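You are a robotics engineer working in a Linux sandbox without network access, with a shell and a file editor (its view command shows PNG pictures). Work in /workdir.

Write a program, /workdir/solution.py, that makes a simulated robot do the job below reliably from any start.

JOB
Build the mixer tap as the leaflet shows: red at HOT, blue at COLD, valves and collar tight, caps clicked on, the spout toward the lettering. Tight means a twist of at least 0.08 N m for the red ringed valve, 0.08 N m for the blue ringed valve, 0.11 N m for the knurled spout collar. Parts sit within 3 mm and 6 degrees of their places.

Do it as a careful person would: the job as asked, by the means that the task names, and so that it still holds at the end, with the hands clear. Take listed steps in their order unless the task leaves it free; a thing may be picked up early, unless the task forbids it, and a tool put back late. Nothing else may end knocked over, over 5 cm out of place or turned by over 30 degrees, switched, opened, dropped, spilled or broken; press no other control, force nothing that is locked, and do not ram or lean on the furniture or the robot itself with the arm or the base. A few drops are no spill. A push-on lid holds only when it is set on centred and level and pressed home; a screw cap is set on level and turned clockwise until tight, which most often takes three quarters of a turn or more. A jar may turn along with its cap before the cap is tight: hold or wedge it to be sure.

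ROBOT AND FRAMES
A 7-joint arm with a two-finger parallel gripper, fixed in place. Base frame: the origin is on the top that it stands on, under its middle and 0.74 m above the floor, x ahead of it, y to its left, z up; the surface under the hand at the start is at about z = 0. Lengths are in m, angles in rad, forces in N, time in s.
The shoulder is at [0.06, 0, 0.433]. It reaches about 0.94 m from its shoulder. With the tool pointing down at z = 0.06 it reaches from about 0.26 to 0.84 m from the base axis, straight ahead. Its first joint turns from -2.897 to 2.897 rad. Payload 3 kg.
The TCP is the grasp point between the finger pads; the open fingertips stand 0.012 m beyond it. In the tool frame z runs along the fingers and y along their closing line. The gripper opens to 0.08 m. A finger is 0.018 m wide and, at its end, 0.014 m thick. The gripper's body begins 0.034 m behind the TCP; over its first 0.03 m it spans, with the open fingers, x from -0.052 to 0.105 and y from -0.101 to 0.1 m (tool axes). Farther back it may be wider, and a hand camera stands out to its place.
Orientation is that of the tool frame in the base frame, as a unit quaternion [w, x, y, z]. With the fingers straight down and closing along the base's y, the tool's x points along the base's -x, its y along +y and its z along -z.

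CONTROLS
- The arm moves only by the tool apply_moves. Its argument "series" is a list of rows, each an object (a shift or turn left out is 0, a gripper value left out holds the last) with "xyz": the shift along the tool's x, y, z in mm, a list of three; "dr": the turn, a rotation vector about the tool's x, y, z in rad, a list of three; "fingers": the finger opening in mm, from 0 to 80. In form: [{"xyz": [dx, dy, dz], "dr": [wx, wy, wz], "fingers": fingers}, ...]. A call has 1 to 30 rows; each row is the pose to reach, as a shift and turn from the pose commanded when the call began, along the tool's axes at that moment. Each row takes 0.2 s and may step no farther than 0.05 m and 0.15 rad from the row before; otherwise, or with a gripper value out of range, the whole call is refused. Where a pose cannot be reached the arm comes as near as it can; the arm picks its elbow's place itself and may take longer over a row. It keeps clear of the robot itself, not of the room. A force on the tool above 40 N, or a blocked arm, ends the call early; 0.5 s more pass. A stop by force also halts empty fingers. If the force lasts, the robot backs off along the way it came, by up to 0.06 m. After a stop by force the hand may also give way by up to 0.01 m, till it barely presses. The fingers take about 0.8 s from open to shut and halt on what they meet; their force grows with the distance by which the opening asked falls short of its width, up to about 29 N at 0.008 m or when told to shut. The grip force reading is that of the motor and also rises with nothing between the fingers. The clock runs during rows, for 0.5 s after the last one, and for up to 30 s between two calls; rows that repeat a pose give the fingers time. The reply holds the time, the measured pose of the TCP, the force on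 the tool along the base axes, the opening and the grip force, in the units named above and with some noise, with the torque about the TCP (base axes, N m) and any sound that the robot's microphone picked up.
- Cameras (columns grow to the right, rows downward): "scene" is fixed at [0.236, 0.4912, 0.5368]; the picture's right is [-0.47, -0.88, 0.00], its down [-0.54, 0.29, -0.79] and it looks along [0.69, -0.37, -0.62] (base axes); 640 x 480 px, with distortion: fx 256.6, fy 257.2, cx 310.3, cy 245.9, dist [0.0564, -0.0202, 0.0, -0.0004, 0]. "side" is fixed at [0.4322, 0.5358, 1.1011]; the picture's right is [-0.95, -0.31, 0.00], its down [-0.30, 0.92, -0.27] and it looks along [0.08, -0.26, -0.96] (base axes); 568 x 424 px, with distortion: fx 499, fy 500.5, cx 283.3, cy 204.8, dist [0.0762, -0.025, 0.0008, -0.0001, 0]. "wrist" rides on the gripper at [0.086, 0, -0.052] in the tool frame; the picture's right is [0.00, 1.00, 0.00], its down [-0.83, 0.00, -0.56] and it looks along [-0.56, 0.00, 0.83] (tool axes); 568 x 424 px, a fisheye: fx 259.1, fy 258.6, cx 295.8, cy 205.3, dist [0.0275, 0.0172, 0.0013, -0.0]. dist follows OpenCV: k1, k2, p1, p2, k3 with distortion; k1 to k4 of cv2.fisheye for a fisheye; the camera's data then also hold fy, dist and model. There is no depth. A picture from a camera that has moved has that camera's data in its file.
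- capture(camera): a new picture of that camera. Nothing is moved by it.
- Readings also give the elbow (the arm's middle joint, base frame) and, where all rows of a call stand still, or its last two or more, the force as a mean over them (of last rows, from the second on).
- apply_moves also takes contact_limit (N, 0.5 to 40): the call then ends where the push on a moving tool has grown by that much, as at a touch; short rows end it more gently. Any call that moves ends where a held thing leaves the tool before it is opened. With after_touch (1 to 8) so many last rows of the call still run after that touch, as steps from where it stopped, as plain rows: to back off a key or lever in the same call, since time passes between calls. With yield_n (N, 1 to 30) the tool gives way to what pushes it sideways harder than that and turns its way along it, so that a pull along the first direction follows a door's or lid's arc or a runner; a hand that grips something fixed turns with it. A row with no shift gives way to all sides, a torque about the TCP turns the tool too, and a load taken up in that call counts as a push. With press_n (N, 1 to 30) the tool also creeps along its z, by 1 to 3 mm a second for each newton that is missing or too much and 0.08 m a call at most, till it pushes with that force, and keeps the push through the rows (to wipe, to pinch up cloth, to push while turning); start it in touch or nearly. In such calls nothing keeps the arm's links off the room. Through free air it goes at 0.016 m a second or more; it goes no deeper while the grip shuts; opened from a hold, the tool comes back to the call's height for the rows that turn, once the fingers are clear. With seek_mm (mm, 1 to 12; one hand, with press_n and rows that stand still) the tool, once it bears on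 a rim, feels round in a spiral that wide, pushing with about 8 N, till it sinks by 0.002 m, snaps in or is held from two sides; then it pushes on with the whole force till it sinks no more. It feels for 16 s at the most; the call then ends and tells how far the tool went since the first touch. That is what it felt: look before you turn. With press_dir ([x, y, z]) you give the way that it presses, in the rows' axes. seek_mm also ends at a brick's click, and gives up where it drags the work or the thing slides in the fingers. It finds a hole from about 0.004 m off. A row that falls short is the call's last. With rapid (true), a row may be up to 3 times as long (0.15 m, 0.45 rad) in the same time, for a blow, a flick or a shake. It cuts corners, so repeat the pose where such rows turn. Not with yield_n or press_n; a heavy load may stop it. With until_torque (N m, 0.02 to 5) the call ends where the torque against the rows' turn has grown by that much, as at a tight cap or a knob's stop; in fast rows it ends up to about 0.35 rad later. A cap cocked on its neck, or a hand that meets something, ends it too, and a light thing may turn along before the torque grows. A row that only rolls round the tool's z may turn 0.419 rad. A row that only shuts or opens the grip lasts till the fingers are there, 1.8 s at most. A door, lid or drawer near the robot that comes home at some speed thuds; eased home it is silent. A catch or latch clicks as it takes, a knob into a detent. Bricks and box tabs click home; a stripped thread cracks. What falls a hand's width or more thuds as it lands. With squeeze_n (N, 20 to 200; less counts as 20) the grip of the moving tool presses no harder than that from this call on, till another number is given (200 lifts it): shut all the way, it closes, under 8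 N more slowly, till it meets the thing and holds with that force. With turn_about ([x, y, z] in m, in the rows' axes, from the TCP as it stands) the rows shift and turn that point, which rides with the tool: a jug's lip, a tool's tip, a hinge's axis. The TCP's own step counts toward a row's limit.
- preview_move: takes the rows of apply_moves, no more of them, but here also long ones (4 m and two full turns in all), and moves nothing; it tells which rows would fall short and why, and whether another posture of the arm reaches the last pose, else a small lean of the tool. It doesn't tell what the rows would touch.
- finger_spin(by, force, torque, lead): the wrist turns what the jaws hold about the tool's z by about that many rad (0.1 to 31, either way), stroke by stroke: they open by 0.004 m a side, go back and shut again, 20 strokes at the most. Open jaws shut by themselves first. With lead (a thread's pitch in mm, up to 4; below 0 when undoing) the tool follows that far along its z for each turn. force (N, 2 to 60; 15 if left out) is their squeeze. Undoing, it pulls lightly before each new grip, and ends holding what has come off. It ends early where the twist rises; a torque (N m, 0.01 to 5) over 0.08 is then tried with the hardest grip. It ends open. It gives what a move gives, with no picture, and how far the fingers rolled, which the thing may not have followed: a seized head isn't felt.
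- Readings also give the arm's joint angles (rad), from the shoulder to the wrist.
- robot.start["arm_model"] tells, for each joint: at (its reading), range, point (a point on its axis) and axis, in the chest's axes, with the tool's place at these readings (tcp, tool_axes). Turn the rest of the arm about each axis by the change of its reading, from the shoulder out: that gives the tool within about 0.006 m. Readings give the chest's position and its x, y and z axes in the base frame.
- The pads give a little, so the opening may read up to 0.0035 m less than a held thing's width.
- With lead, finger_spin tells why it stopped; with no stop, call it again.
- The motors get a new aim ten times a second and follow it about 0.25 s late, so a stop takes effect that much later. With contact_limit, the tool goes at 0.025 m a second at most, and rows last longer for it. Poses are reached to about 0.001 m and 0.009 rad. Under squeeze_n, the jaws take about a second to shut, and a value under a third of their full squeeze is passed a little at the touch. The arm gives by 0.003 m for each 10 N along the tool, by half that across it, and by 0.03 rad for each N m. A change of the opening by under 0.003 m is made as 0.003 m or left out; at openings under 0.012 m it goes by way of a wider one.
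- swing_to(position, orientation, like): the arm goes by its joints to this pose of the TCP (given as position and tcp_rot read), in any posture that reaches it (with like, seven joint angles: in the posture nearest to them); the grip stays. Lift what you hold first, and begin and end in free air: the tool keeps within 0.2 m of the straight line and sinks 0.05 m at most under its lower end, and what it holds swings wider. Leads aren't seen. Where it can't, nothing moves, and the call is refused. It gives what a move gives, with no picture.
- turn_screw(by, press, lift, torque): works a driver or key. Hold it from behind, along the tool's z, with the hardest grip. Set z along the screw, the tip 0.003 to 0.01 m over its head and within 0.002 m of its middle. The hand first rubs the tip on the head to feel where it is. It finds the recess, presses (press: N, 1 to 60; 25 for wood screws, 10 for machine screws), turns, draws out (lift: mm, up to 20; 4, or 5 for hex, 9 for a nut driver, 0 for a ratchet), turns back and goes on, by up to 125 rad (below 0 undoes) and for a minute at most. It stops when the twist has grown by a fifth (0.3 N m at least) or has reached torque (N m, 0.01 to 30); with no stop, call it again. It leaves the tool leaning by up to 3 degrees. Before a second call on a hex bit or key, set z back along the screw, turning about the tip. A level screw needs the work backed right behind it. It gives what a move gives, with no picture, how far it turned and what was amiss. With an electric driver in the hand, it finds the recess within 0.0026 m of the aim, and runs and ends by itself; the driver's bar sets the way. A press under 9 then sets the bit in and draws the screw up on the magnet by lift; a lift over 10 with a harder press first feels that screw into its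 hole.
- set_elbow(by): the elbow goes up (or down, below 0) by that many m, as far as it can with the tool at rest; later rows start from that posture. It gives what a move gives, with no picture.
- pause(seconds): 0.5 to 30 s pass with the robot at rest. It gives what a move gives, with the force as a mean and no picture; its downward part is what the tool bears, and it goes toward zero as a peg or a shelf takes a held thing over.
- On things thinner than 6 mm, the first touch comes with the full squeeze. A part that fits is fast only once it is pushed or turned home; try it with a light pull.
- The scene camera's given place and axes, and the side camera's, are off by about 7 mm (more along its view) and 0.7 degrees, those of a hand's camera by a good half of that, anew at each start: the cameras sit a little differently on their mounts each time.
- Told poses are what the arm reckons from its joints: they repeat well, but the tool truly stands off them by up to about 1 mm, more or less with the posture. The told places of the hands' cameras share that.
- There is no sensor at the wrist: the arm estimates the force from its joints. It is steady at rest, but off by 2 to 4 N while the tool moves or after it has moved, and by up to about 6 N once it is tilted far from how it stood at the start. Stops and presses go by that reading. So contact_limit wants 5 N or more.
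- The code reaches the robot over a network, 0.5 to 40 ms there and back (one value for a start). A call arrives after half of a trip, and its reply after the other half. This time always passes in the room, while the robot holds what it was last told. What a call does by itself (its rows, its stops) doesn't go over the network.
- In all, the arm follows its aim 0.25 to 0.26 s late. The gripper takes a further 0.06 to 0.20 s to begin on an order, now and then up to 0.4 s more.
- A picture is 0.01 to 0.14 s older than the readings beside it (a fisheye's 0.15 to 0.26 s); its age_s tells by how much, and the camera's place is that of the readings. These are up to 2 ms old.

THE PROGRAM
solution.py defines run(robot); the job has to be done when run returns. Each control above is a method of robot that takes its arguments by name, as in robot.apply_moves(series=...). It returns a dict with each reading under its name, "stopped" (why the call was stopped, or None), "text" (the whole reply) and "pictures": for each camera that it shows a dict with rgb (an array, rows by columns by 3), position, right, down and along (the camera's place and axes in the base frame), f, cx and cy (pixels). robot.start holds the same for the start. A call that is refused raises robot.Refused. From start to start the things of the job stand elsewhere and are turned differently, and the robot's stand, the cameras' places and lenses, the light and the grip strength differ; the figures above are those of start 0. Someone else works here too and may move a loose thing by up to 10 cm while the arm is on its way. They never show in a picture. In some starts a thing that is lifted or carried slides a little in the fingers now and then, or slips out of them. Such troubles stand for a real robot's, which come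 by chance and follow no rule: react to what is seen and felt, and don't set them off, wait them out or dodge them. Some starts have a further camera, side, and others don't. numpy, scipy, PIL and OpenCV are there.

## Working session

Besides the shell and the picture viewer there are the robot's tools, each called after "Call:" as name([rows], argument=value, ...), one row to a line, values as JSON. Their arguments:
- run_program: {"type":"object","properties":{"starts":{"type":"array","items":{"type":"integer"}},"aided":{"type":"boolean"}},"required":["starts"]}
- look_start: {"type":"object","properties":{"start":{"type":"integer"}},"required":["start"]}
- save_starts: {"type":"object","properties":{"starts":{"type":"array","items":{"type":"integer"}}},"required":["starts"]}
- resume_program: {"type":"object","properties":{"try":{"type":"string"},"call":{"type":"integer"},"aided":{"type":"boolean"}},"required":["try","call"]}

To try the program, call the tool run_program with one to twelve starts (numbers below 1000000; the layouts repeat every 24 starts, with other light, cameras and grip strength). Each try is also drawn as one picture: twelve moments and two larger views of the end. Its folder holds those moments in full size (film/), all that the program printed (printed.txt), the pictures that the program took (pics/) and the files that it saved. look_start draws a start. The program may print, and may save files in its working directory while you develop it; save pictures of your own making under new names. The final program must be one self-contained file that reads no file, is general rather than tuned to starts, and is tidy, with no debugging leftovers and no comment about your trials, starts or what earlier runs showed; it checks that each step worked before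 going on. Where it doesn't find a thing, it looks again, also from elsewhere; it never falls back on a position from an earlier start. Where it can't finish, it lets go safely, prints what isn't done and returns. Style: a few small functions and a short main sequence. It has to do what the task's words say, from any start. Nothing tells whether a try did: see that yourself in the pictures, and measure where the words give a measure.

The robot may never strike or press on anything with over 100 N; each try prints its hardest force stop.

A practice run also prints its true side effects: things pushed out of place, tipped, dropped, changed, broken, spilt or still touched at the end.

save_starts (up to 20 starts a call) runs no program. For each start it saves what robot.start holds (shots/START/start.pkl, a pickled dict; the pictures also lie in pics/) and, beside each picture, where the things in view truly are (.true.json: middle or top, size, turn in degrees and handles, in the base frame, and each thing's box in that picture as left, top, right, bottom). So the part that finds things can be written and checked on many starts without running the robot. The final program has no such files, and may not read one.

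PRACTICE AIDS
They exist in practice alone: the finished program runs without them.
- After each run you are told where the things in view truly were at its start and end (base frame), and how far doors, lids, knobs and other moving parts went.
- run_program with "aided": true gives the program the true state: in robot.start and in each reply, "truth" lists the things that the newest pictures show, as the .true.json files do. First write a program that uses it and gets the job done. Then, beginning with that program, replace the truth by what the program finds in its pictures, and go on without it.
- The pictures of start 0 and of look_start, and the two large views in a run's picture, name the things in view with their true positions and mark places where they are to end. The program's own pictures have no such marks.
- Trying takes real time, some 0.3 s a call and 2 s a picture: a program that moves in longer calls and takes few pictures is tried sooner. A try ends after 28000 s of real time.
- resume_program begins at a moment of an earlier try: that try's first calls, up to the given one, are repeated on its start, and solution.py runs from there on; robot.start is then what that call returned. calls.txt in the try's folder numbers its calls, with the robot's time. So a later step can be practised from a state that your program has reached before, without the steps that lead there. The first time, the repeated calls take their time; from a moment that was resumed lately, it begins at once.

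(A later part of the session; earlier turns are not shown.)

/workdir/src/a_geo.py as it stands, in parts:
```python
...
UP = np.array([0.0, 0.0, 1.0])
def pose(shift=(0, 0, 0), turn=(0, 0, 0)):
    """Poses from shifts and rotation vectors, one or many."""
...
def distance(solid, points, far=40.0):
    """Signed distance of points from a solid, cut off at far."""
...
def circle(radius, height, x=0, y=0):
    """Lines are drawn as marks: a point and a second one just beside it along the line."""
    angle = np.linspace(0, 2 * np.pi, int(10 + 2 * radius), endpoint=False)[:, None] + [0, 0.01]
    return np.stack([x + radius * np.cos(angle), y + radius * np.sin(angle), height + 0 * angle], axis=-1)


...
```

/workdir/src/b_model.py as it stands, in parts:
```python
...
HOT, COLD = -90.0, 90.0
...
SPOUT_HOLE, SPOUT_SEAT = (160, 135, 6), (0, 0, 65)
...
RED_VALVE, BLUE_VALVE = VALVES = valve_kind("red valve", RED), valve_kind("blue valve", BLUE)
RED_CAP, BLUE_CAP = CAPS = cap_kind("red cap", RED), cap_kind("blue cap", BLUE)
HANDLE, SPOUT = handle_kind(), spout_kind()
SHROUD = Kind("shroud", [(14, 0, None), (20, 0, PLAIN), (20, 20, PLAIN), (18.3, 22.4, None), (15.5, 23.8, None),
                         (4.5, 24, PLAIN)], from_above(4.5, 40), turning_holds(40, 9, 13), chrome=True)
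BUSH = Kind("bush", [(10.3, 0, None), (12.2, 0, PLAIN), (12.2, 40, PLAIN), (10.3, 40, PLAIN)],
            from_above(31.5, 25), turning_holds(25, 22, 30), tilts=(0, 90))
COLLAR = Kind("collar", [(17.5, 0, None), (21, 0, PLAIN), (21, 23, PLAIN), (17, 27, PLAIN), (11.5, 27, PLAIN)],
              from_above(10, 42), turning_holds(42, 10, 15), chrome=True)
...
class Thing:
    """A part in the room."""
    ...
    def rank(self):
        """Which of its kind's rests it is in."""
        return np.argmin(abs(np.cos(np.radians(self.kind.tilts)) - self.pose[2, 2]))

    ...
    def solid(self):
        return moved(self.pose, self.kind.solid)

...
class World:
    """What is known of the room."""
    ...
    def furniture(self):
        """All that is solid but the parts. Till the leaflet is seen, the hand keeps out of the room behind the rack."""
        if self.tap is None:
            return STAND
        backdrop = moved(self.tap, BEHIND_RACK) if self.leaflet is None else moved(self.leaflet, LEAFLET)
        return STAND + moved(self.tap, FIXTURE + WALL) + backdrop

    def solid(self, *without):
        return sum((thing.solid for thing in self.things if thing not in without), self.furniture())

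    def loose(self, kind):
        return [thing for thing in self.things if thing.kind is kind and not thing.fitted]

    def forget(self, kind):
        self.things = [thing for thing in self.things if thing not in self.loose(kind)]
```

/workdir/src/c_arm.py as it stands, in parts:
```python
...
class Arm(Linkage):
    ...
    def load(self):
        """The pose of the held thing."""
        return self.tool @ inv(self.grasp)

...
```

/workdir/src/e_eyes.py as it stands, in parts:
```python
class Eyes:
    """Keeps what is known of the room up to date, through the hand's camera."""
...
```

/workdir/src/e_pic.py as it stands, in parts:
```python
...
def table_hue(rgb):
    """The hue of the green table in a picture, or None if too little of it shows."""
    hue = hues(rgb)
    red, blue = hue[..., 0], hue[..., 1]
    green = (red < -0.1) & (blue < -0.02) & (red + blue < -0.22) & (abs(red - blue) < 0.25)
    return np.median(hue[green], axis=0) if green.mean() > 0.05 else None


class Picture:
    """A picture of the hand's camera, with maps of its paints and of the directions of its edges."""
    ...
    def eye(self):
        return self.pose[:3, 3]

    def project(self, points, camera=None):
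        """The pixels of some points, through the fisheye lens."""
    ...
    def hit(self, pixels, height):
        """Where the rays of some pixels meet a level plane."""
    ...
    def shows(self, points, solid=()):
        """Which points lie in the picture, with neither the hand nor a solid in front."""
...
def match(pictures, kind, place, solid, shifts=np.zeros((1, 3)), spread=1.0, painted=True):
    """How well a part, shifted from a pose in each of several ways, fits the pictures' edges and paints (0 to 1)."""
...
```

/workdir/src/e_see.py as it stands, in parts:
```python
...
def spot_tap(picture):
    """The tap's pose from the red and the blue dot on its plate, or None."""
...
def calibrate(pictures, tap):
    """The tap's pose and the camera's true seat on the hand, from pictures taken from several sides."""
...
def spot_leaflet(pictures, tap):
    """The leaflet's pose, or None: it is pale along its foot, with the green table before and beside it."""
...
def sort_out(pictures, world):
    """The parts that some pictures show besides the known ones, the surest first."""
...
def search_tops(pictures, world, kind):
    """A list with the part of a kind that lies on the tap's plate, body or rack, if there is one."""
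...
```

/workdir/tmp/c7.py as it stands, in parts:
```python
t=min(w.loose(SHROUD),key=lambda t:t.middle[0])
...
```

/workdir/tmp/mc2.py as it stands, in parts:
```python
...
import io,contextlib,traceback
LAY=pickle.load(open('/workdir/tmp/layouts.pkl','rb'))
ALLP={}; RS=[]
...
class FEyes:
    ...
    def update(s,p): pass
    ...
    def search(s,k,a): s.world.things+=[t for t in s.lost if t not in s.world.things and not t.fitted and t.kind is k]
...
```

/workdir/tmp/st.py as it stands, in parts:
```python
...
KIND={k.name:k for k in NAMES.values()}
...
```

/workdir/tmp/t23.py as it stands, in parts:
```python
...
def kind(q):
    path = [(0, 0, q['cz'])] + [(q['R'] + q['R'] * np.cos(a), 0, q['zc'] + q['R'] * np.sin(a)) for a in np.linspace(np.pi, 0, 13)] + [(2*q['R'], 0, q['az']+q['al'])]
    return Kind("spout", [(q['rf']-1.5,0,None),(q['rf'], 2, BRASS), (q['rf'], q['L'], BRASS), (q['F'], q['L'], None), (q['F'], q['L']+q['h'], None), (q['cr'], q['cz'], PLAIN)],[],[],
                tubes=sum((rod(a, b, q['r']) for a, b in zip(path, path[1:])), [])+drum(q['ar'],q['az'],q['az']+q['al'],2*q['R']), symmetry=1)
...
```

```bash
cd /workdir/tmp && cat > r173.py <<'EOF'
from st import *
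D='/workdir/runs/058_start173'
fs=sorted(glob.glob(D+'/pics/*wrist.png'),key=lambda x:int(x.split('/')[-1].split('_')[0]))
num=[int(x.split('/')[-1].split('_')[0]) for x in fs]
data=[vis.load(f) for f in fs]
green=table_hue(data[0]['rgb'])
P=lambda k,m=np.eye(4): Picture(data[k],m,green,80)
if __name__=='__main__':
    for k in range(1,5):
        tap=spot_tap(P(k))
        if tap is not None: break
    tap,mount=calibrate([P(j) for j in range(k+1,k+5)],tap); print(k,np.round(tap[:3,3]),np.round(mount[:3,3],1))
    pickle.dump((tap,mount),open('/tmp/cal173.pkl','wb'))
    for k in range(len(fs)):
        p=P(k,mount); c=p.hit(np.array([[296,205.]]),12)[0]
        s=np.array([[374.,9,12]]); vis_=p.shows(s)[0]
        print(k,num[k],np.round(p.eye),np.round(c[:2]),'VIS %.2f'%(norm(s-p.eye)/p.eye[2]) if vis_ else '',end=' | ' if k%2 else '\n')
EOF
python3 r173.py | cut -c1-150
```

```text
1 [500. 219.   0.] [-1.5 -0.3 -2.5]
0 0 [351.  32. 426.] [636.  32.] VIS 0.97
1 2 [351.  32. 426.] [636.  31.] VIS 0.97 | 2 6 [490. 258. 231.] [548. 119.] VIS 1.52
3 10 [429. 238. 231.] [580. 237.]  | 4 15 [558. 220. 231.] [499. 360.] 
5 19 [521. 241. 231.] [370. 241.] VIS 1.52 | 6 23 [243. 312. 271.] [175. 476.] 
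7 27 [205.  76. 272.] [231.  86.]  | 8 30 [473.  37. 270.] [637. -31.] 
9 34 [759. 114. 270.] [827. -52.]  | 10 38 [682. 372. 257.] [838. 309.] 
11 41 [473. 407. 271.] [650. 407.]  | 12 45 [441. 395. 162.] [545. 394.] 
13 50 [472. 310. 124.] [468. 386.]  | 14 62 [471. 310. 129.] [467. 390.] 
15 71 [549. 292. 161.] [509. 387.]  | 16 75 [533. 235. 147.] [534. 284.] 
17 82 [534. 236. 152.] [534. 285.]  | 18 86 [661. -74. 117.] [661.  -2.] 
19 93 [664.   2. 162.] [702.  98.]  | 20 98 [566.  17. 107.] [666.  18.] 
21 105 [566.  17. 112.] [672.  18.]  | 22 108 [619. 190. 225.] [480. 331.] 
23 113 [618. 189. 188.] [503. 306.]  | 24 120 [548. 141. 191.] [610. 247.] 
25 137 [506. 242. 191.] [622. 208.]  | 26 141 [523. 442. 163.] [596. 369.] 
27 146 [569. 353. 136.] [536. 432.]  | 28 150 [505. 332. 111.] [534. 445.] 
29 158 [504. 334. 116.] [535. 452.]  | 30 161 [573.  33. 128.] [653.  32.] 
31 169 [645.  24. 163.] [747.  24.]  | 32 173 [737.  -6. 137.] [659.  26.] 
33 178 [658. -77. 108.] [658.  23.]  | 34 190 [669.  -6. 271.] [602. 158.] VIS 1.45
35 193 [244. 311. 271.] [174. 476.]  | 36 196 [206.  77. 272.] [231.  86.] 
37 199 [474.  39. 271.] [639. -29.]  | 38 203 [759. 114. 271.] [826. -50.] 
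39 206 [683. 373. 255.] [838. 308.]  | 40 209 [475. 396. 270.] [640. 465.] 
41 214 [740.  11. 161.] [813. -62.]  | 42 217 [787. -79. 137.] [755.  -1.] 
43 221 [ 748. -101.  106.] [755.  -3.]  | 44 232 [ 749. -101.  111.] [755.   3.] 
45 236 [402. 255. 225.] [453.  64.] VIS 1.45 | 46 247 [402. 257. 188.] [443.  99.] VIS 1.62
47 253 [390. 133. 191.] [421. 252.]  | 48 270 [324. 234. 191.] [445. 211.] VIS 1.53
49 274 [404.  36. 160.] [505.  36.]  | 50 278 [368.  37. 126.] [447.  36.] VIS 0.93
51 284 [496.  38. 159.] [589.  76.]  | 52 288 [598.  61. 159.] [497.  61.] VIS 1.72
53 292 [569. -25. 126.] [548.  50.] VIS 1.81 | 54 298 [569. -25. 131.] [548.  54.] VIS 1.76
55 301 [635. 141. 215.] [566. 263.]  | 56 313 [636. 143. 145.] [591. 220.] 
57 317 [636. 142. 214.] [566. 261.]  | 58 321 [592. 188. 271.] [592. 366.] 
59 324 [221. 312. 269.] [291. 476.]  | 60 327 [205.  77. 272.] [231.  86.] 
61 330 [474.  37. 270.] [636. -32.]  | 62 334 [758. 115. 272.] [828. -52.] 
63 337 [681. 373. 257.] [839. 310.]  | 64 340 [475. 396. 271.] [640. 463.] 
65 343 [382. 164. 242.] [526. 224.]  | 66 346 [381. 298. 241.] [527. 358.] 
67 349 [580. 180. 241.] [725. 120.]  | 68 352 [584. 322. 241.] [697. 210.] 
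69 356 [314. 219. 190.] [437. 218.] VIS 1.48 | 70 359 [374. 230. 271.] [540. 161.] VIS 1.26
71 362 [141. 450. 258.] [175. 365.]  | 72 366 [287. 332. 426.] [178.  69.] VIS 1.25
73 371 [488.  16. 271.] [ 557. -149.] VIS 1.04 | 74 374 [813.  87. 272.] [881. -80.] 
75 377 [624. 443. 314.] [819. 363.]  | 76 380 [480. 428. 271.] [606. 300.] VIS 1.86
77 383 [390. 194. 241.] [451.  47.] VIS 1.22 | 78 386 [392. 329. 242.] [453. 182.] 
79 389 [592. 192. 241.] [652.  47.] VIS 1.52 | 80 392 [591. 329. 241.] [651. 183.] VIS 1.86
81 396 [603. 329. 191.] [603. 262.]  | 82 399 [544. 217. 174.] [623. 296.] 
83 403 [529. 238. 185.] [607. 283.]  | 84 409 [567. 240. 190.] [712. 384.] 
85 412 [609. 299. 271.] [774. 367.]  | 86 415 [221. 310. 271.] [290. 475.] 
87 419 [207.  76. 273.] [231.  86.]  | 88 422 [473.  37. 270.] [638. -33.] 
89 425 [759. 114. 271.] [827. -50.]  | 90 428 [684. 374. 256.] [840. 307.] 
91 431 [474. 394. 270.] [640. 464.]  | 92 435 [650. 265. 163.] [553. 304.] 
93 438 [596. 287. 270.] [431. 354.] VIS 1.63 | 94 442 [177. 458. 256.] [175. 176.] VIS 2.14
95 445 [287. 332. 425.] [179.  70.] VIS 1.25 | 96 449 [489.  16. 271.] [ 557. -148.] VIS 1.05
97 452 [811.  90. 270.] [881. -76.]  | 98 455 [627. 444. 316.] [819. 362.] 
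99 458 [480. 427. 270.] [607. 301.] VIS 1.86 | 100 462 [536. 330. 163.] [577. 236.] VIS 2.40
101 467 [600. 245. 163.] [527. 319.]  | 102 472 [546. 284. 163.] [442. 284.] VIS 2.20
103 476 [444. 298. 163.] [541. 258.]  | 104 480 [433. 288. 171.] [535. 246.] 
105 483 [555. 296. 171.] [597. 194.] VIS 2.19 | 106 490 [439. 354. 147.] [475. 248.] VIS 2.56
107 497 [400. 300. 163.] [495. 259.] VIS 2.01 | 108 502 [525. 317. 146.] [439. 282.] 
109 505 [514. 291. 171.] [414. 249.] VIS 2.06 | 110 508 [548. 278. 171.] [446. 320.] 
111 512 [471. 198. 147.] [447. 286.]  | 112 523 [584. 260. 162.] [487. 299.] 
113 526 [546. 295. 163.] [451. 256.]  | 114 530 [450. 252. 162.] [546. 291.] 
115 534 [503. 211. 176.] [503. 251.]  | 116 541 [452. 294. 163.] [548. 252.] 
117 546 [556. 294. 164.] [459. 254.]  | 118 550 [512. 210. 176.] [511. 250.] 
119 557 [462. 293. 163.] [556. 252.]  | 120 561 [563. 294. 163.] [467. 254.] 
121 564 [476. 276. 171.] [375. 318.]  | 122 570 [432. 296. 147.] [518. 249.] 
123 578 [470. 291. 163.] [566. 251.]  | 124 582 [561. 235. 163.] [488. 307.] 
125 587 [462. 335. 147.] [512. 251.] VIS 2.47 | 126 597 [490. 280. 271.] [655. 211.] VIS 1.45
127 600 [211. 316. 270.] [338. 442.]  | 128 603 [207.  76. 271.] [232.  87.] 
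129 606 [475.  17. 271.] [638.  85.]  | 130 609 [771.  59. 272.] [773. 237.] 
131 612 [798. 329. 271.] [633. 396.] VIS 2.18 | 132 615 [522. 388. 271.] [396. 514.] 
133 618 [538. 275. 163.] [441. 314.]  | 134 621 [432. 289. 162.] [536. 289.] 
135 625 [469. 221. 177.] [480. 258.]  | 136 633 [437. 268. 162.] [532. 308.] 
137 637 [535. 311. 161.] [439. 270.]  | 138 641 [540. 354. 147.] [506. 250.] VIS 2.77
139 648 [536. 292. 163.] [431. 291.] VIS 2.20 | 140 652 [431. 292. 163.] [535. 292.] 
141 655 [425. 279. 172.] [535. 280.]  | 142 659 [524. 290. 171.] [602. 211.] 
143 667 [483. 205. 168.] [483. 263.]  | 144 674 [396. 298. 163.] [493. 258.] VIS 2.00
145 678 [484. 245. 162.] [412. 318.]  | 146 681 [496. 271. 171.] [418. 348.] 
147 684 [545. 272. 171.] [467. 349.]  | 148 688 [472. 202. 146.] [449. 291.] 
149 698 [647. 284. 163.] [475. 283.] VIS 2.55 | 150 702 [546. 258. 162.] [705. 324.] 
151 706 [543. 214. 158.] [598. 267.]  | 152 713 [550. 257. 163.] [710. 323.] 
153 716 [621. 274. 271.] [746. 400.]  | 154 719 [222. 311. 270.] [289. 474.] 
155 722 [206.  77. 271.] [232.  86.]  | 156 725 [475.  16. 270.] [638.  84.] 
157 728 [773.  58. 271.] [773. 237.]  | 158 732 [798. 329. 271.] [634. 397.] VIS 2.18
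159 735 [522. 389. 271.] [396. 515.]  | 160 738 [402. 151. 241.] [402. 308.] 
161 741 [411. 289. 241.] [351. 435.]  | 162 744 [603. 152. 242.] [603. 310.] 
163 747 [611. 288. 241.] [551. 433.]  | 164 750 [636. 163. 191.] [636. 286.] 
165 754 [615. 265. 191.] [663. 152.] VIS 2.07 | 166 759 [738. 215.  84.] [441. 225.] VIS 5.03
167 774 [686. 199. 190.] [572. 245.] VIS 2.13 | 168 777 [632. 221. 270.] [466. 289.] VIS 1.56
169 780 [243. 313. 271.] [176. 479.]  | 170 783 [205.  77. 273.] [231.  87.] 
171 786 [474.  38. 270.] [638. -32.]  | 172 789 [759. 114. 271.] [827. -50.] 
173 792 [683. 373. 257.] [838. 309.]  | 174 795 [474. 396. 271.] [639. 464.] 
175 798 [381. 163. 241.] [527. 223.]  | 176 801 [382. 299. 242.] [529. 359.] 
177 804 [580. 180. 242.] [727. 118.]  | 178 807 [584. 323. 240.] [697. 212.] 
179 811 [314. 217. 193.] [437. 216.] VIS 1.46 | 180 814 [373. 227. 270.] [541. 159.] VIS 1.25
181 817 [140. 448. 257.] [175. 364.]  | 182 821 [288. 333. 425.] [179.  68.] VIS 1.25
183 825 [489.  17. 271.] [ 556. -148.] VIS 1.05 | 184 828 [812.  88. 272.] [881. -77.] 
185 831 [626. 445. 314.] [821. 363.]  | 186 834 [479. 426. 272.] [607. 301.] VIS 1.85
187 837 [391. 193. 242.] [450.  46.] VIS 1.22 | 188 840 [391. 328. 241.] [452. 182.] 
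189 843 [592. 194. 241.] [652.  47.] VIS 1.52 | 190 846 [591. 328. 241.] [652. 182.] VIS 1.86
191 850 [534. 177. 191.] [658. 177.]  | 192 855 [643. 188. 191.] [520. 188.] 
193 859 [593.  94. 183.] [528. 218.]  | 194 865 [553. 151. 190.] [640. 239.] 
195 868 [648. 193. 191.] [523. 192.]  | 196 873 [598.  95. 183.] [534. 219.] 
197 879 [581. 154. 271.] [647. 321.]  | 198 882 [221. 312. 270.] [289. 474.] 
199 885 [205.  76. 272.] [230.  86.]  | 200 888 [473.  38. 270.] [636. -31.] 
201 891 [758. 114. 272.] [827. -52.]  | 202 894 [685. 374. 255.] [840. 308.] 
203 897 [474. 394. 270.] [640. 464.]  | 204 900 [381. 164. 242.] [528. 224.] 
205 903 [381. 299. 242.] [524. 358.]  | 206 906 [582. 164. 241.] [727. 225.] 
207 909 [552. 257. 230.] [659. 363.]  | 208 912 [319. 195. 189.] [434. 244.] 
209 915 [374. 219. 271.] [538. 286.]  | 210 918 [140. 449. 255.] [175. 365.] 
211 923 [287. 333. 425.] [178.  68.] VIS 1.25 | 212 927 [489.  17. 271.] [ 558. -148.] VIS 1.05
213 930 [812.  87. 271.] [882. -80.]  | 214 933 [628. 445. 315.] [821. 363.] 
215 936 [479. 426. 271.] [607. 301.] VIS 1.85 | 216 939 [391. 194. 242.] [451.  47.] VIS 1.22
217 942 [391. 328. 241.] [452. 181.]  | 218 945 [591. 193. 240.] [652.  47.] VIS 1.52
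219 948 [591. 328. 241.] [651. 181.] VIS 1.86 | 220 951 [535. 177. 191.] [657. 179.] 
221 956 [644. 189. 191.] [520. 189.]  | 222 961 [592.  95. 183.] [527. 218.] 
223 967 [553. 151. 191.] [639. 238.]  | 224 970 [648. 193. 191.] [524. 192.] 
225 974 [599.  95. 182.] [535. 218.]  | 
```

```bash
cd /workdir/tmp && cat > r173b.py <<'EOF'
from r173 import *
tap,mount=pickle.load(open('/tmp/cal173.pkl','rb'))
ims=[]
for k in (50,60,61,70,72,73):
    p=P(k,mount); im=data[k]['rgb'][:,:,::-1].copy(); u,v=p.project(np.array([374.,9,12]))
    cv2.circle(im,(int(u),int(v)),30,(0,255,255),1); cv2.putText(im,str(k),(10,30),0,1,(0,255,255),2); ims.append(im); print(k,round(u),round(v))
cv2.imwrite('a.png',np.vstack([np.hstack(ims[:3]),np.hstack(ims[3:])]))
LAY=pickle.load(open('/workdir/tmp/layouts.pkl','rb'))
Q=np.array([(inv(LAY[s][0])@p)[:2,3] for s in range(24) for n,p in LAY[s][2]]); print(Q.min(0),Q.max(0))
EOF
python3 r173b.py
```

```text
50 231 62
60 186 292
61 225 -33
70 125 138
72 399 197
73 183 17
[-449.         -294.86352775] [448.        238.5361691]
```

View /workdir/tmp/a.png

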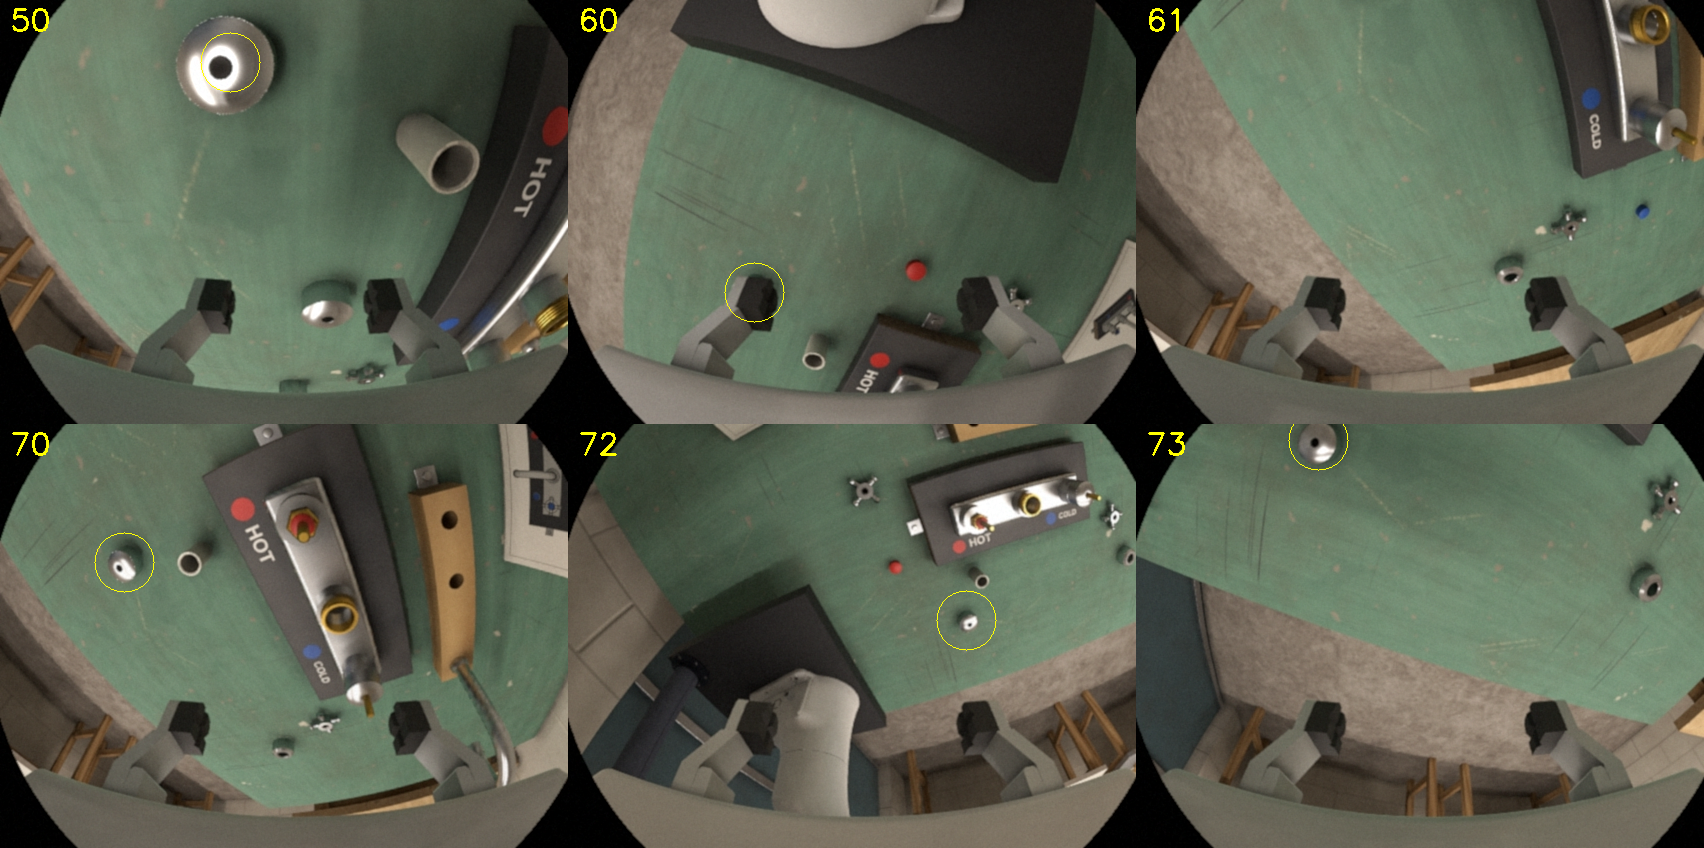

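```bash
cd /workdir/tmp && cat > r173c.py <<'EOF'
from r173 import *
tap,mount=pickle.load(open('/tmp/cal173.pkl','rb'))
def world():
    w=World(); w.tap=tap; w.leaflet=spot_leaflet([P(k,mount) for k in range(2,12)],tap); w.upset={SHROUD,RED_VALVE}
    w.things=[Thing(SPOUT,tap@pose(SPOUT_HOLE)),Thing(RED_VALVE,tap@pose((HOT,0,54)),True),Thing(BLUE_VALVE,tap@pose((COLD,0,54)),True),Thing(SHROUD,tap@pose((COLD,0,74)),True)]
    for k,x,y,a in((HANDLE,275,305,-148),(HANDLE,740,133,-86),(BUSH,409,102,0),(RED_CAP,275,167,0),(BLUE_CAP,775,266,0),(COLLAR,792,31,0)):
        w.things.append(Thing(k,pose((x,y,0),np.radians(a)*UP),score=.6))
    return w
if __name__=='__main__':
  w=world()
  for ks in ([50],[70],[72],[73],list(range(70,77)),list(range(58,65)),[93,94,95,96,97,98,99]):
    pics=[P(k,mount) for k in ks]
    print(ks,[(t.kind.name,t.rank,np.round(t.middle).tolist(),round(t.score,2)) for t in sort_out(pics,w)])
  for ks in (range(65,69),range(77,81)):
    pics=[P(k,mount) for k in ks]
    print(ks,[(t.kind.name,t.rank,np.round(t.middle).tolist(),round(t.score,2)) for t in search_tops(pics,w,SHROUD)])
EOF
python3 r173c.py
```

```text
[50] [('shroud', np.int64(0), [375.0, 8.0, 16.0], np.float64(0.75))]
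[70] [('collar', np.int64(0), [376.0, 11.0, 16.0], np.float64(0.54))]
[72] [('collar', np.int64(0), [375.0, 9.0, 16.0], np.float64(0.48))]
[73] [('shroud', np.int64(0), [375.0, 7.0, 16.0], np.float64(0.61))]
[70, 71, 72, 73, 74, 75, 76] [('shroud', np.int64(0), [375.0, 7.0, 16.0], np.float64(0.65))]
[58, 59, 60, 61, 62, 63, 64] []
[93, 94, 95, 96, 97, 98, 99] [('shroud', np.int64(0), [375.0, 7.0, 16.0], np.float64(0.64)), ('shroud', np.int64(1), [558.0, 282.0, 20.0], np.float64(0.39))]
range(65, 69) [('shroud', np.int64(1), [367.0, 220.0, 48.0], np.float64(0.6))]
range(77, 81) [('shroud', np.int64(1), [604.0, 277.0, 48.0], np.float64(0.55))]
```

```bash
cd /workdir/tmp && cat > s1.py <<'EOF'
import glob,re,pickle,numpy as np,collections
NM={'red valve':'red ringed valve','blue valve':'blue ringed valve','shroud':'valve shroud','handle':'cross handle','red cap':'red handle cap','blue cap':'blue handle cap','bush':'spout bush','collar':'knurled spout collar'}
S=collections.defaultdict(list); bad=[]
for d in sorted(glob.glob('/workdir/runs/0[45][0-9]_start*')):
    if d.split('/')[-1][:3] in('043','058') or d.split('/')[-1][:3]<'045': continue
    try: log=pickle.load(open(d+'/log.pkl','rb')); L=open(d+'/log.txt').read()
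    except Exception: continue
    k=0
    for line in L.splitlines():
        ks=re.findall(r'\[(\d+)\](?=\[|DBG|Try|The|$)',line)
        if ks: k=int(ks[-1])
        m=re.search(r'DBG found (.*?) ([\d.]+) \[(.*?)\] (\d)',line)
        if m and k<len(log) and log[k]['truth']:
            p=np.array(m[3].split(),float); sc=float(m[2])
            T=[(np.linalg.norm(np.array(t['centre'])[:2]*1000-p[:2]),t['name']) for t in log[k]['truth']]
            dd,nm=min(T)
            ok=dd<16 and nm==NM[m[1]]
            if ok: S[m[1],m[4]].append(sc)
            elif sc>0.25: bad.append((d.split('/')[-1],k,m[1],m[4],sc,p,round(dd),nm))
for k,v in sorted(S.items()): print(k,len(v),np.round(np.sort(v)[:6],2),np.median(v))
for b in bad: print(b)
EOF
python3 s1.py; grep -h "DBG now\|DBG new" ../runs/05[0-79]*/log.txt | sed 's/^.*DBG/DBG/' | awk '$2=="now"' | sort | cut -d' ' -f3- | sed 's/ [0-9.]*$//' | uniq -c
```

```text
('blue cap', '0') 78 [0.66 0.66 0.68 0.69 0.7  0.7 ] 0.77
('blue valve', '0') 155 [0.   0.   0.   0.19 0.23 0.27] 0.62
('blue valve', '1') 25 [0.54 0.58 0.61 0.62 0.63 0.63] 0.64
('bush', '0') 77 [0.7  0.71 0.74 0.74 0.77 0.77] 0.81
('bush', '1') 5 [0.77 0.77 0.77 0.78 0.79] 0.77
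('collar', '0') 97 [0.61 0.62 0.63 0.63 0.63 0.63] 0.69
('collar', '1') 1 [0.62] 0.62
('collar', '2') 2 [0.71 0.72] 0.715
('handle', '0') 162 [0.52 0.52 0.53 0.53 0.53 0.54] 0.63
('red cap', '0') 92 [0.77 0.77 0.77 0.77 0.78 0.78] 0.8
('red valve', '0') 174 [0.   0.   0.06 0.23 0.29 0.52] 0.61
('red valve', '1') 6 [0.66 0.68 0.7  0.71 0.71 0.71] 0.705
('shroud', '0') 168 [0.59 0.67 0.67 0.67 0.67 0.67] 0.78
('shroud', '1') 2 [0.6  0.62] 0.61
('shroud', '2') 1 [0.69] 0.69
('050_start123', 51, 'shroud', '1', 0.34, array([ 326., -267.,   48.]), 34, 'blue ringed valve')
```

```bash
cd /workdir/tmp && cat > r173d.py <<'EOF'
from r173c import *
import io,contextlib
w=world(); w.things.append(Thing(COLLAR,pose((375,9,0)),score=.55))
E=Eyes.__new__(Eyes); E.world=w
def show(tag):
    print(tag,[(t.rank.item(),np.round(t.middle).tolist(),round(float(t.score),2)) for t in w.loose(SHROUD)])
def upd(ks):
    pics=[P(k,mount) for k in ks]
    with contextlib.redirect_stdout(io.StringIO()): E.update(pics)
    show(ks)
    for t in w.loose(SHROUD): print('      ',[round(float(match([p],SHROUD,t.pose,w.solid(t))[0]),2) for p in pics], 'pen',round(float(distance(w.solid(t),t.points).min()),1))
w.things+=search_tops([P(k,mount) for k in range(77,81)],w,SHROUD); show('tops')
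for ks in ([81],[81,82],[83],[84],list(range(85,92)),[92],list(range(93,100)),[100],[100,101],[102],[102,103],[107],[107,108]): upd(ks)
w.forget(SHROUD)
for tops,ks in (((160,161,162,163),([164],[164,165])),((187,188,189,190),([191],[191,192]))):
    w.things+=search_tops([P(k,mount) for k in tops],w,SHROUD); show('tops')
    for k in ks: upd(k)
    w.forget(SHROUD)
EOF
python3 r173d.py
```

```text
tops [(1, [604.0, 277.0, 48.0], 0.55)]
[81] [(1, [604.0, 279.0, 48.0], 0.45)]
       [0.45] pen 0.0
[81, 82] [(1, [604.0, 280.0, 48.0], 0.28)]
       [0.46, 0.02] pen 0.0
[83] []
[84] []
[85, 86, 87, 88, 89, 90, 91] [(1, [600.0, 284.0, 20.0], 0.51)]
       [0.46, 0.32, 0.0, 0.0, 0.0, 0.32, 0.36] pen -12.6
[92] []
[93, 94, 95, 96, 97, 98, 99] [(1, [558.0, 282.0, 20.0], 0.39)]
       [0.36, 0.0, 0.37, 0.0, 0.0, 0.26, 0.28] pen -13.3
[100] [(1, [561.0, 283.0, 20.0], 0.48), (1, [604.0, 284.0, 20.0], 0.46), (1, [493.0, 282.0, 20.0], 0.42)]
       [0.48] pen -13.1
       [0.46] pen -11.8
       [0.42] pen -13.6
[100, 101] [(1, [559.0, 284.0, 20.0], 0.3), (1, [607.0, 284.0, 20.0], 0.25), (1, [492.0, 282.0, 20.0], 0.29)]
       [0.47, 0.0] pen -12.4
       [0.45, 0.0] pen -12.3
       [0.41, 0.0] pen -13.8
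[102] [(1, [559.0, 284.0, 20.0], 0.3), (1, [607.0, 284.0, 20.0], 0.25), (1, [494.0, 279.0, 20.0], 0.42)]
       [0.0] pen -12.4
       [0.0] pen -12.3
       [0.42] pen -13.9
[102, 103] [(1, [560.0, 283.0, 20.0], 0.66), (1, [601.0, 283.0, 20.0], 0.65), (1, [496.0, 283.0, 20.0], 0.4), (1, [449.0, 283.0, 20.0], 0.5)]
       [0.0, 0.66] pen -13.0
       [0.0, 0.65] pen -12.9
       [0.0, 0.69] pen -13.2
       [0.0, 0.71] pen -13.1
[107] [(1, [561.0, 284.0, 20.0], 0.62), (1, [601.0, 283.0, 20.0], 0.65), (1, [500.0, 283.0, 20.0], 0.69), (1, [452.0, 283.0, 20.0], 0.67)]
       [0.62] pen -12.5
       [0.46] pen -12.9
       [0.69] pen -12.8
       [0.67] pen -12.9
[107, 108] [(1, [566.0, 284.0, 20.0], 0.6), (1, [601.0, 283.0, 20.0], 0.65), (1, [504.0, 283.0, 20.0], 0.61), (1, [452.0, 283.0, 20.0], 0.61)]
       [0.6, 0.28] pen -12.5
       [0.4, 0.0] pen -12.9
       [0.69, 0.48] pen -12.7
       [0.67, 0.49] pen -12.9
tops [(1, [634.0, 217.0, 48.0], 0.51)]
[164] [(1, [637.0, 217.0, 48.0], 0.35)]
       [0.35] pen 0.0
[164, 165] [(1, [634.0, 219.0, 48.0], 0.52)]
       [0.19, 0.65] pen 0.0
tops [(1, [587.0, 179.0, 48.0], 0.59)]
[191] [(1, [590.0, 187.0, 48.0], 0.5)]
       [0.5] pen -2.0
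[191, 192] [(1, [589.0, 191.0, 48.0], 0.32)]
       [0.31, 0.3] pen -5.3
```

```bash
cd /workdir/tmp && cat > s2.py <<'EOF'
from st import *
import collections
n=0; pens=collections.defaultdict(list)
for d in sorted(glob.glob('/workdir/runs/0[45][0-9]_start*')):
    nm=d.split('/')[-1]
    if nm[:3]<'045' or not glob.glob(d+'/log.pkl'): continue
    log=pickle.load(open(d+'/log.pkl','rb'))
    if not log or 'find_all' not in log[0]['tag']: continue
    k=[i for i,l in enumerate(log) if 'find_all' not in l['tag']]
    if not k: continue
    st=log[k[0]]['state']; n+=1
    c=collections.Counter(t[0] for t in st['things'])
    want={'spout':1,'red valve':1,'blue valve':1,'shroud':2,'handle':2,'red cap':1,'blue cap':1,'bush':1,'collar':1}
    diff={a:c[a]-b for a,b in want.items() if c[a]!=b}
    if diff: print(nm,int(nm.split('start')[1])%24,diff,k[0])
    w=World(); w.tap,w.leaflet=st['tap'],st['leaflet']
    for nme,p,f,sc in st['things']:
        t=Thing(KIND[nme],p)
        if t.kind is not SPOUT and not (t.kind in VALVES and t.upright): pens[t.kind in VALVES].append(distance(w.furniture(),t.points).min())
print(n); print({k:np.round(np.sort(v)[:10],1) for k,v in pens.items()})
EOF
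python3 s2.py
```

```text
045_start102 6 {'bush': -1} 11
045_start99 3 {'shroud': -1} 11
046_start115 19 {'collar': -1} 11
046_start117 21 {'shroud': -1, 'collar': 1} 11
050_start123 3 {'shroud': -1} 11
050_start124 4 {'blue valve': -1} 11
050_start126 6 {'bush': -1} 11
051_start139 19 {'collar': -1} 12
056_start147 3 {'shroud': -1} 11
056_start148 4 {'blue valve': -1} 11
056_start150 6 {'bush': -1} 11
057_start153 9 {'red valve': -1, 'blue valve': -1, 'shroud': -2, 'handle': -2, 'red cap': -1, 'blue cap': -1, 'bush': -1, 'collar': -1} 5
057_start154 10 {'red valve': -1, 'blue valve': -1, 'shroud': -2, 'handle': -2, 'red cap': -1, 'blue cap': -1, 'bush': -1, 'collar': -1} 5
057_start155 11 {'red valve': -1, 'blue valve': -1, 'shroud': -2, 'handle': -2, 'red cap': -1, 'blue cap': -1, 'bush': -1, 'collar': -1} 6
057_start157 13 {'red valve': -1, 'blue valve': -1, 'shroud': -2, 'handle': -2, 'red cap': -1, 'blue cap': -1, 'bush': -1, 'collar': -1} 5
057_start158 14 {'red valve': -1, 'blue valve': -1, 'shroud': -2, 'handle': -2, 'red cap': -1, 'blue cap': -1, 'bush': -1, 'collar': -1} 5
057_start159 15 {'red valve': -1, 'blue valve': -1, 'shroud': -2, 'handle': -2, 'red cap': -1, 'blue cap': -1, 'bush': -1, 'collar': -1} 5
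057_start160 16 {'red valve': -1, 'blue valve': -1, 'shroud': -2, 'handle': -2, 'red cap': -1, 'blue cap': -1, 'bush': -1, 'collar': -1} 5
057_start161 17 {'red valve': -1, 'blue valve': -1, 'shroud': -2, 'handle': -2, 'red cap': -1, 'blue cap': -1, 'bush': -1, 'collar': -1} 5
057_start163 19 {'red valve': -1, 'blue valve': -1, 'shroud': -2, 'handle': -2, 'red cap': -1, 'blue cap': -1, 'bush': -1, 'collar': -1} 5
057_start164 20 {'red valve': -1, 'blue valve': -1, 'shroud': -2, 'handle': -2, 'red cap': -1, 'blue cap': -1, 'bush': -1, 'collar': -1} 5
057_start165 21 {'red valve': -1, 'blue valve': -1, 'shroud': -2, 'handle': -2, 'red cap': -1, 'blue cap': -1, 'bush': -1, 'collar': -1} 5
057_start166 22 {'red valve': -1, 'blue valve': -1, 'shroud': -2, 'handle': -2, 'red cap': -1, 'blue cap': -1, 'bush': -1, 'collar': -1} 5
059_start167 23 {'red valve': -1, 'blue valve': -1, 'shroud': -2, 'handle': -2, 'red cap': -1, 'blue cap': -1, 'bush': -1, 'collar': -1} 5
059_start171 3 {'red valve': -1, 'blue valve': -1, 'shroud': -2, 'handle': -2, 'red cap': -1, 'blue cap': -1, 'bush': -1, 'collar': -1} 5
059_start173 5 {'red valve': -1, 'blue valve': -1, 'shroud': -2, 'handle': -2, 'red cap': -1, 'blue cap': -1, 'bush': -1, 'collar': -1} 5
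059_start178 10 {'red valve': -1, 'blue valve': -1, 'shroud': -2, 'handle': -2, 'red cap': -1, 'blue cap': -1, 'bush': -1, 'collar': -1} 5
76
{False: array([ 2.8,  2.8,  7.7,  7.8,  9.9, 10. , 10.1, 11.8, 11.8, 11.9],
      dtype=float32), True: array([-2. , -1.9, -1.8, -1.6, -1.6, -0.7,  0.9,  1.5,  1.6,  1.8],
      dtype=float32)}
```

```bash
cd /workdir; ls; ls src; wc -l src/*.py; cat src/build.sh
```

```text
__pycache__
pics
runs
shots
solution.py
src
src_bak_041
src_bak_043
src_bak_045
src_bak_046
src_bak_053
src_bak_056
src_bak_057
src_v1
start0
tmp
a_geo.py
b_model.py
build.sh
c_arm.py
d_plan.py
e_eyes.py
e_pic.py
e_see.py
f_job.py
x_aided.py
x_collect.py
x_rec.py
   187 src/a_geo.py
   244 src/b_model.py
   311 src/c_arm.py
   182 src/d_plan.py
   213 src/e_eyes.py
   206 src/e_pic.py
   261 src/e_see.py
   436 src/f_job.py
    54 src/x_aided.py
    19 src/x_collect.py
    35 src/x_rec.py
  2148 total
#!/bin/bash
cd /workdir/src
case $1 in
 aided) cat a_geo.py b_model.py c_arm.py d_plan.py x_aided.py f_job.py x_rec.py > ../solution.py;;
 dev) cat a_geo.py b_model.py c_arm.py d_plan.py e_pic.py e_see.py e_eyes.py f_job.py x_rec.py > ../solution.py;;
 final) cat a_geo.py b_model.py c_arm.py d_plan.py e_pic.py e_see.py e_eyes.py f_job.py | grep -v 'print("DBG' > ../solution.py;;
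esac
python3 -m py_compile ../solution.py && wc -l ../solution.py
```

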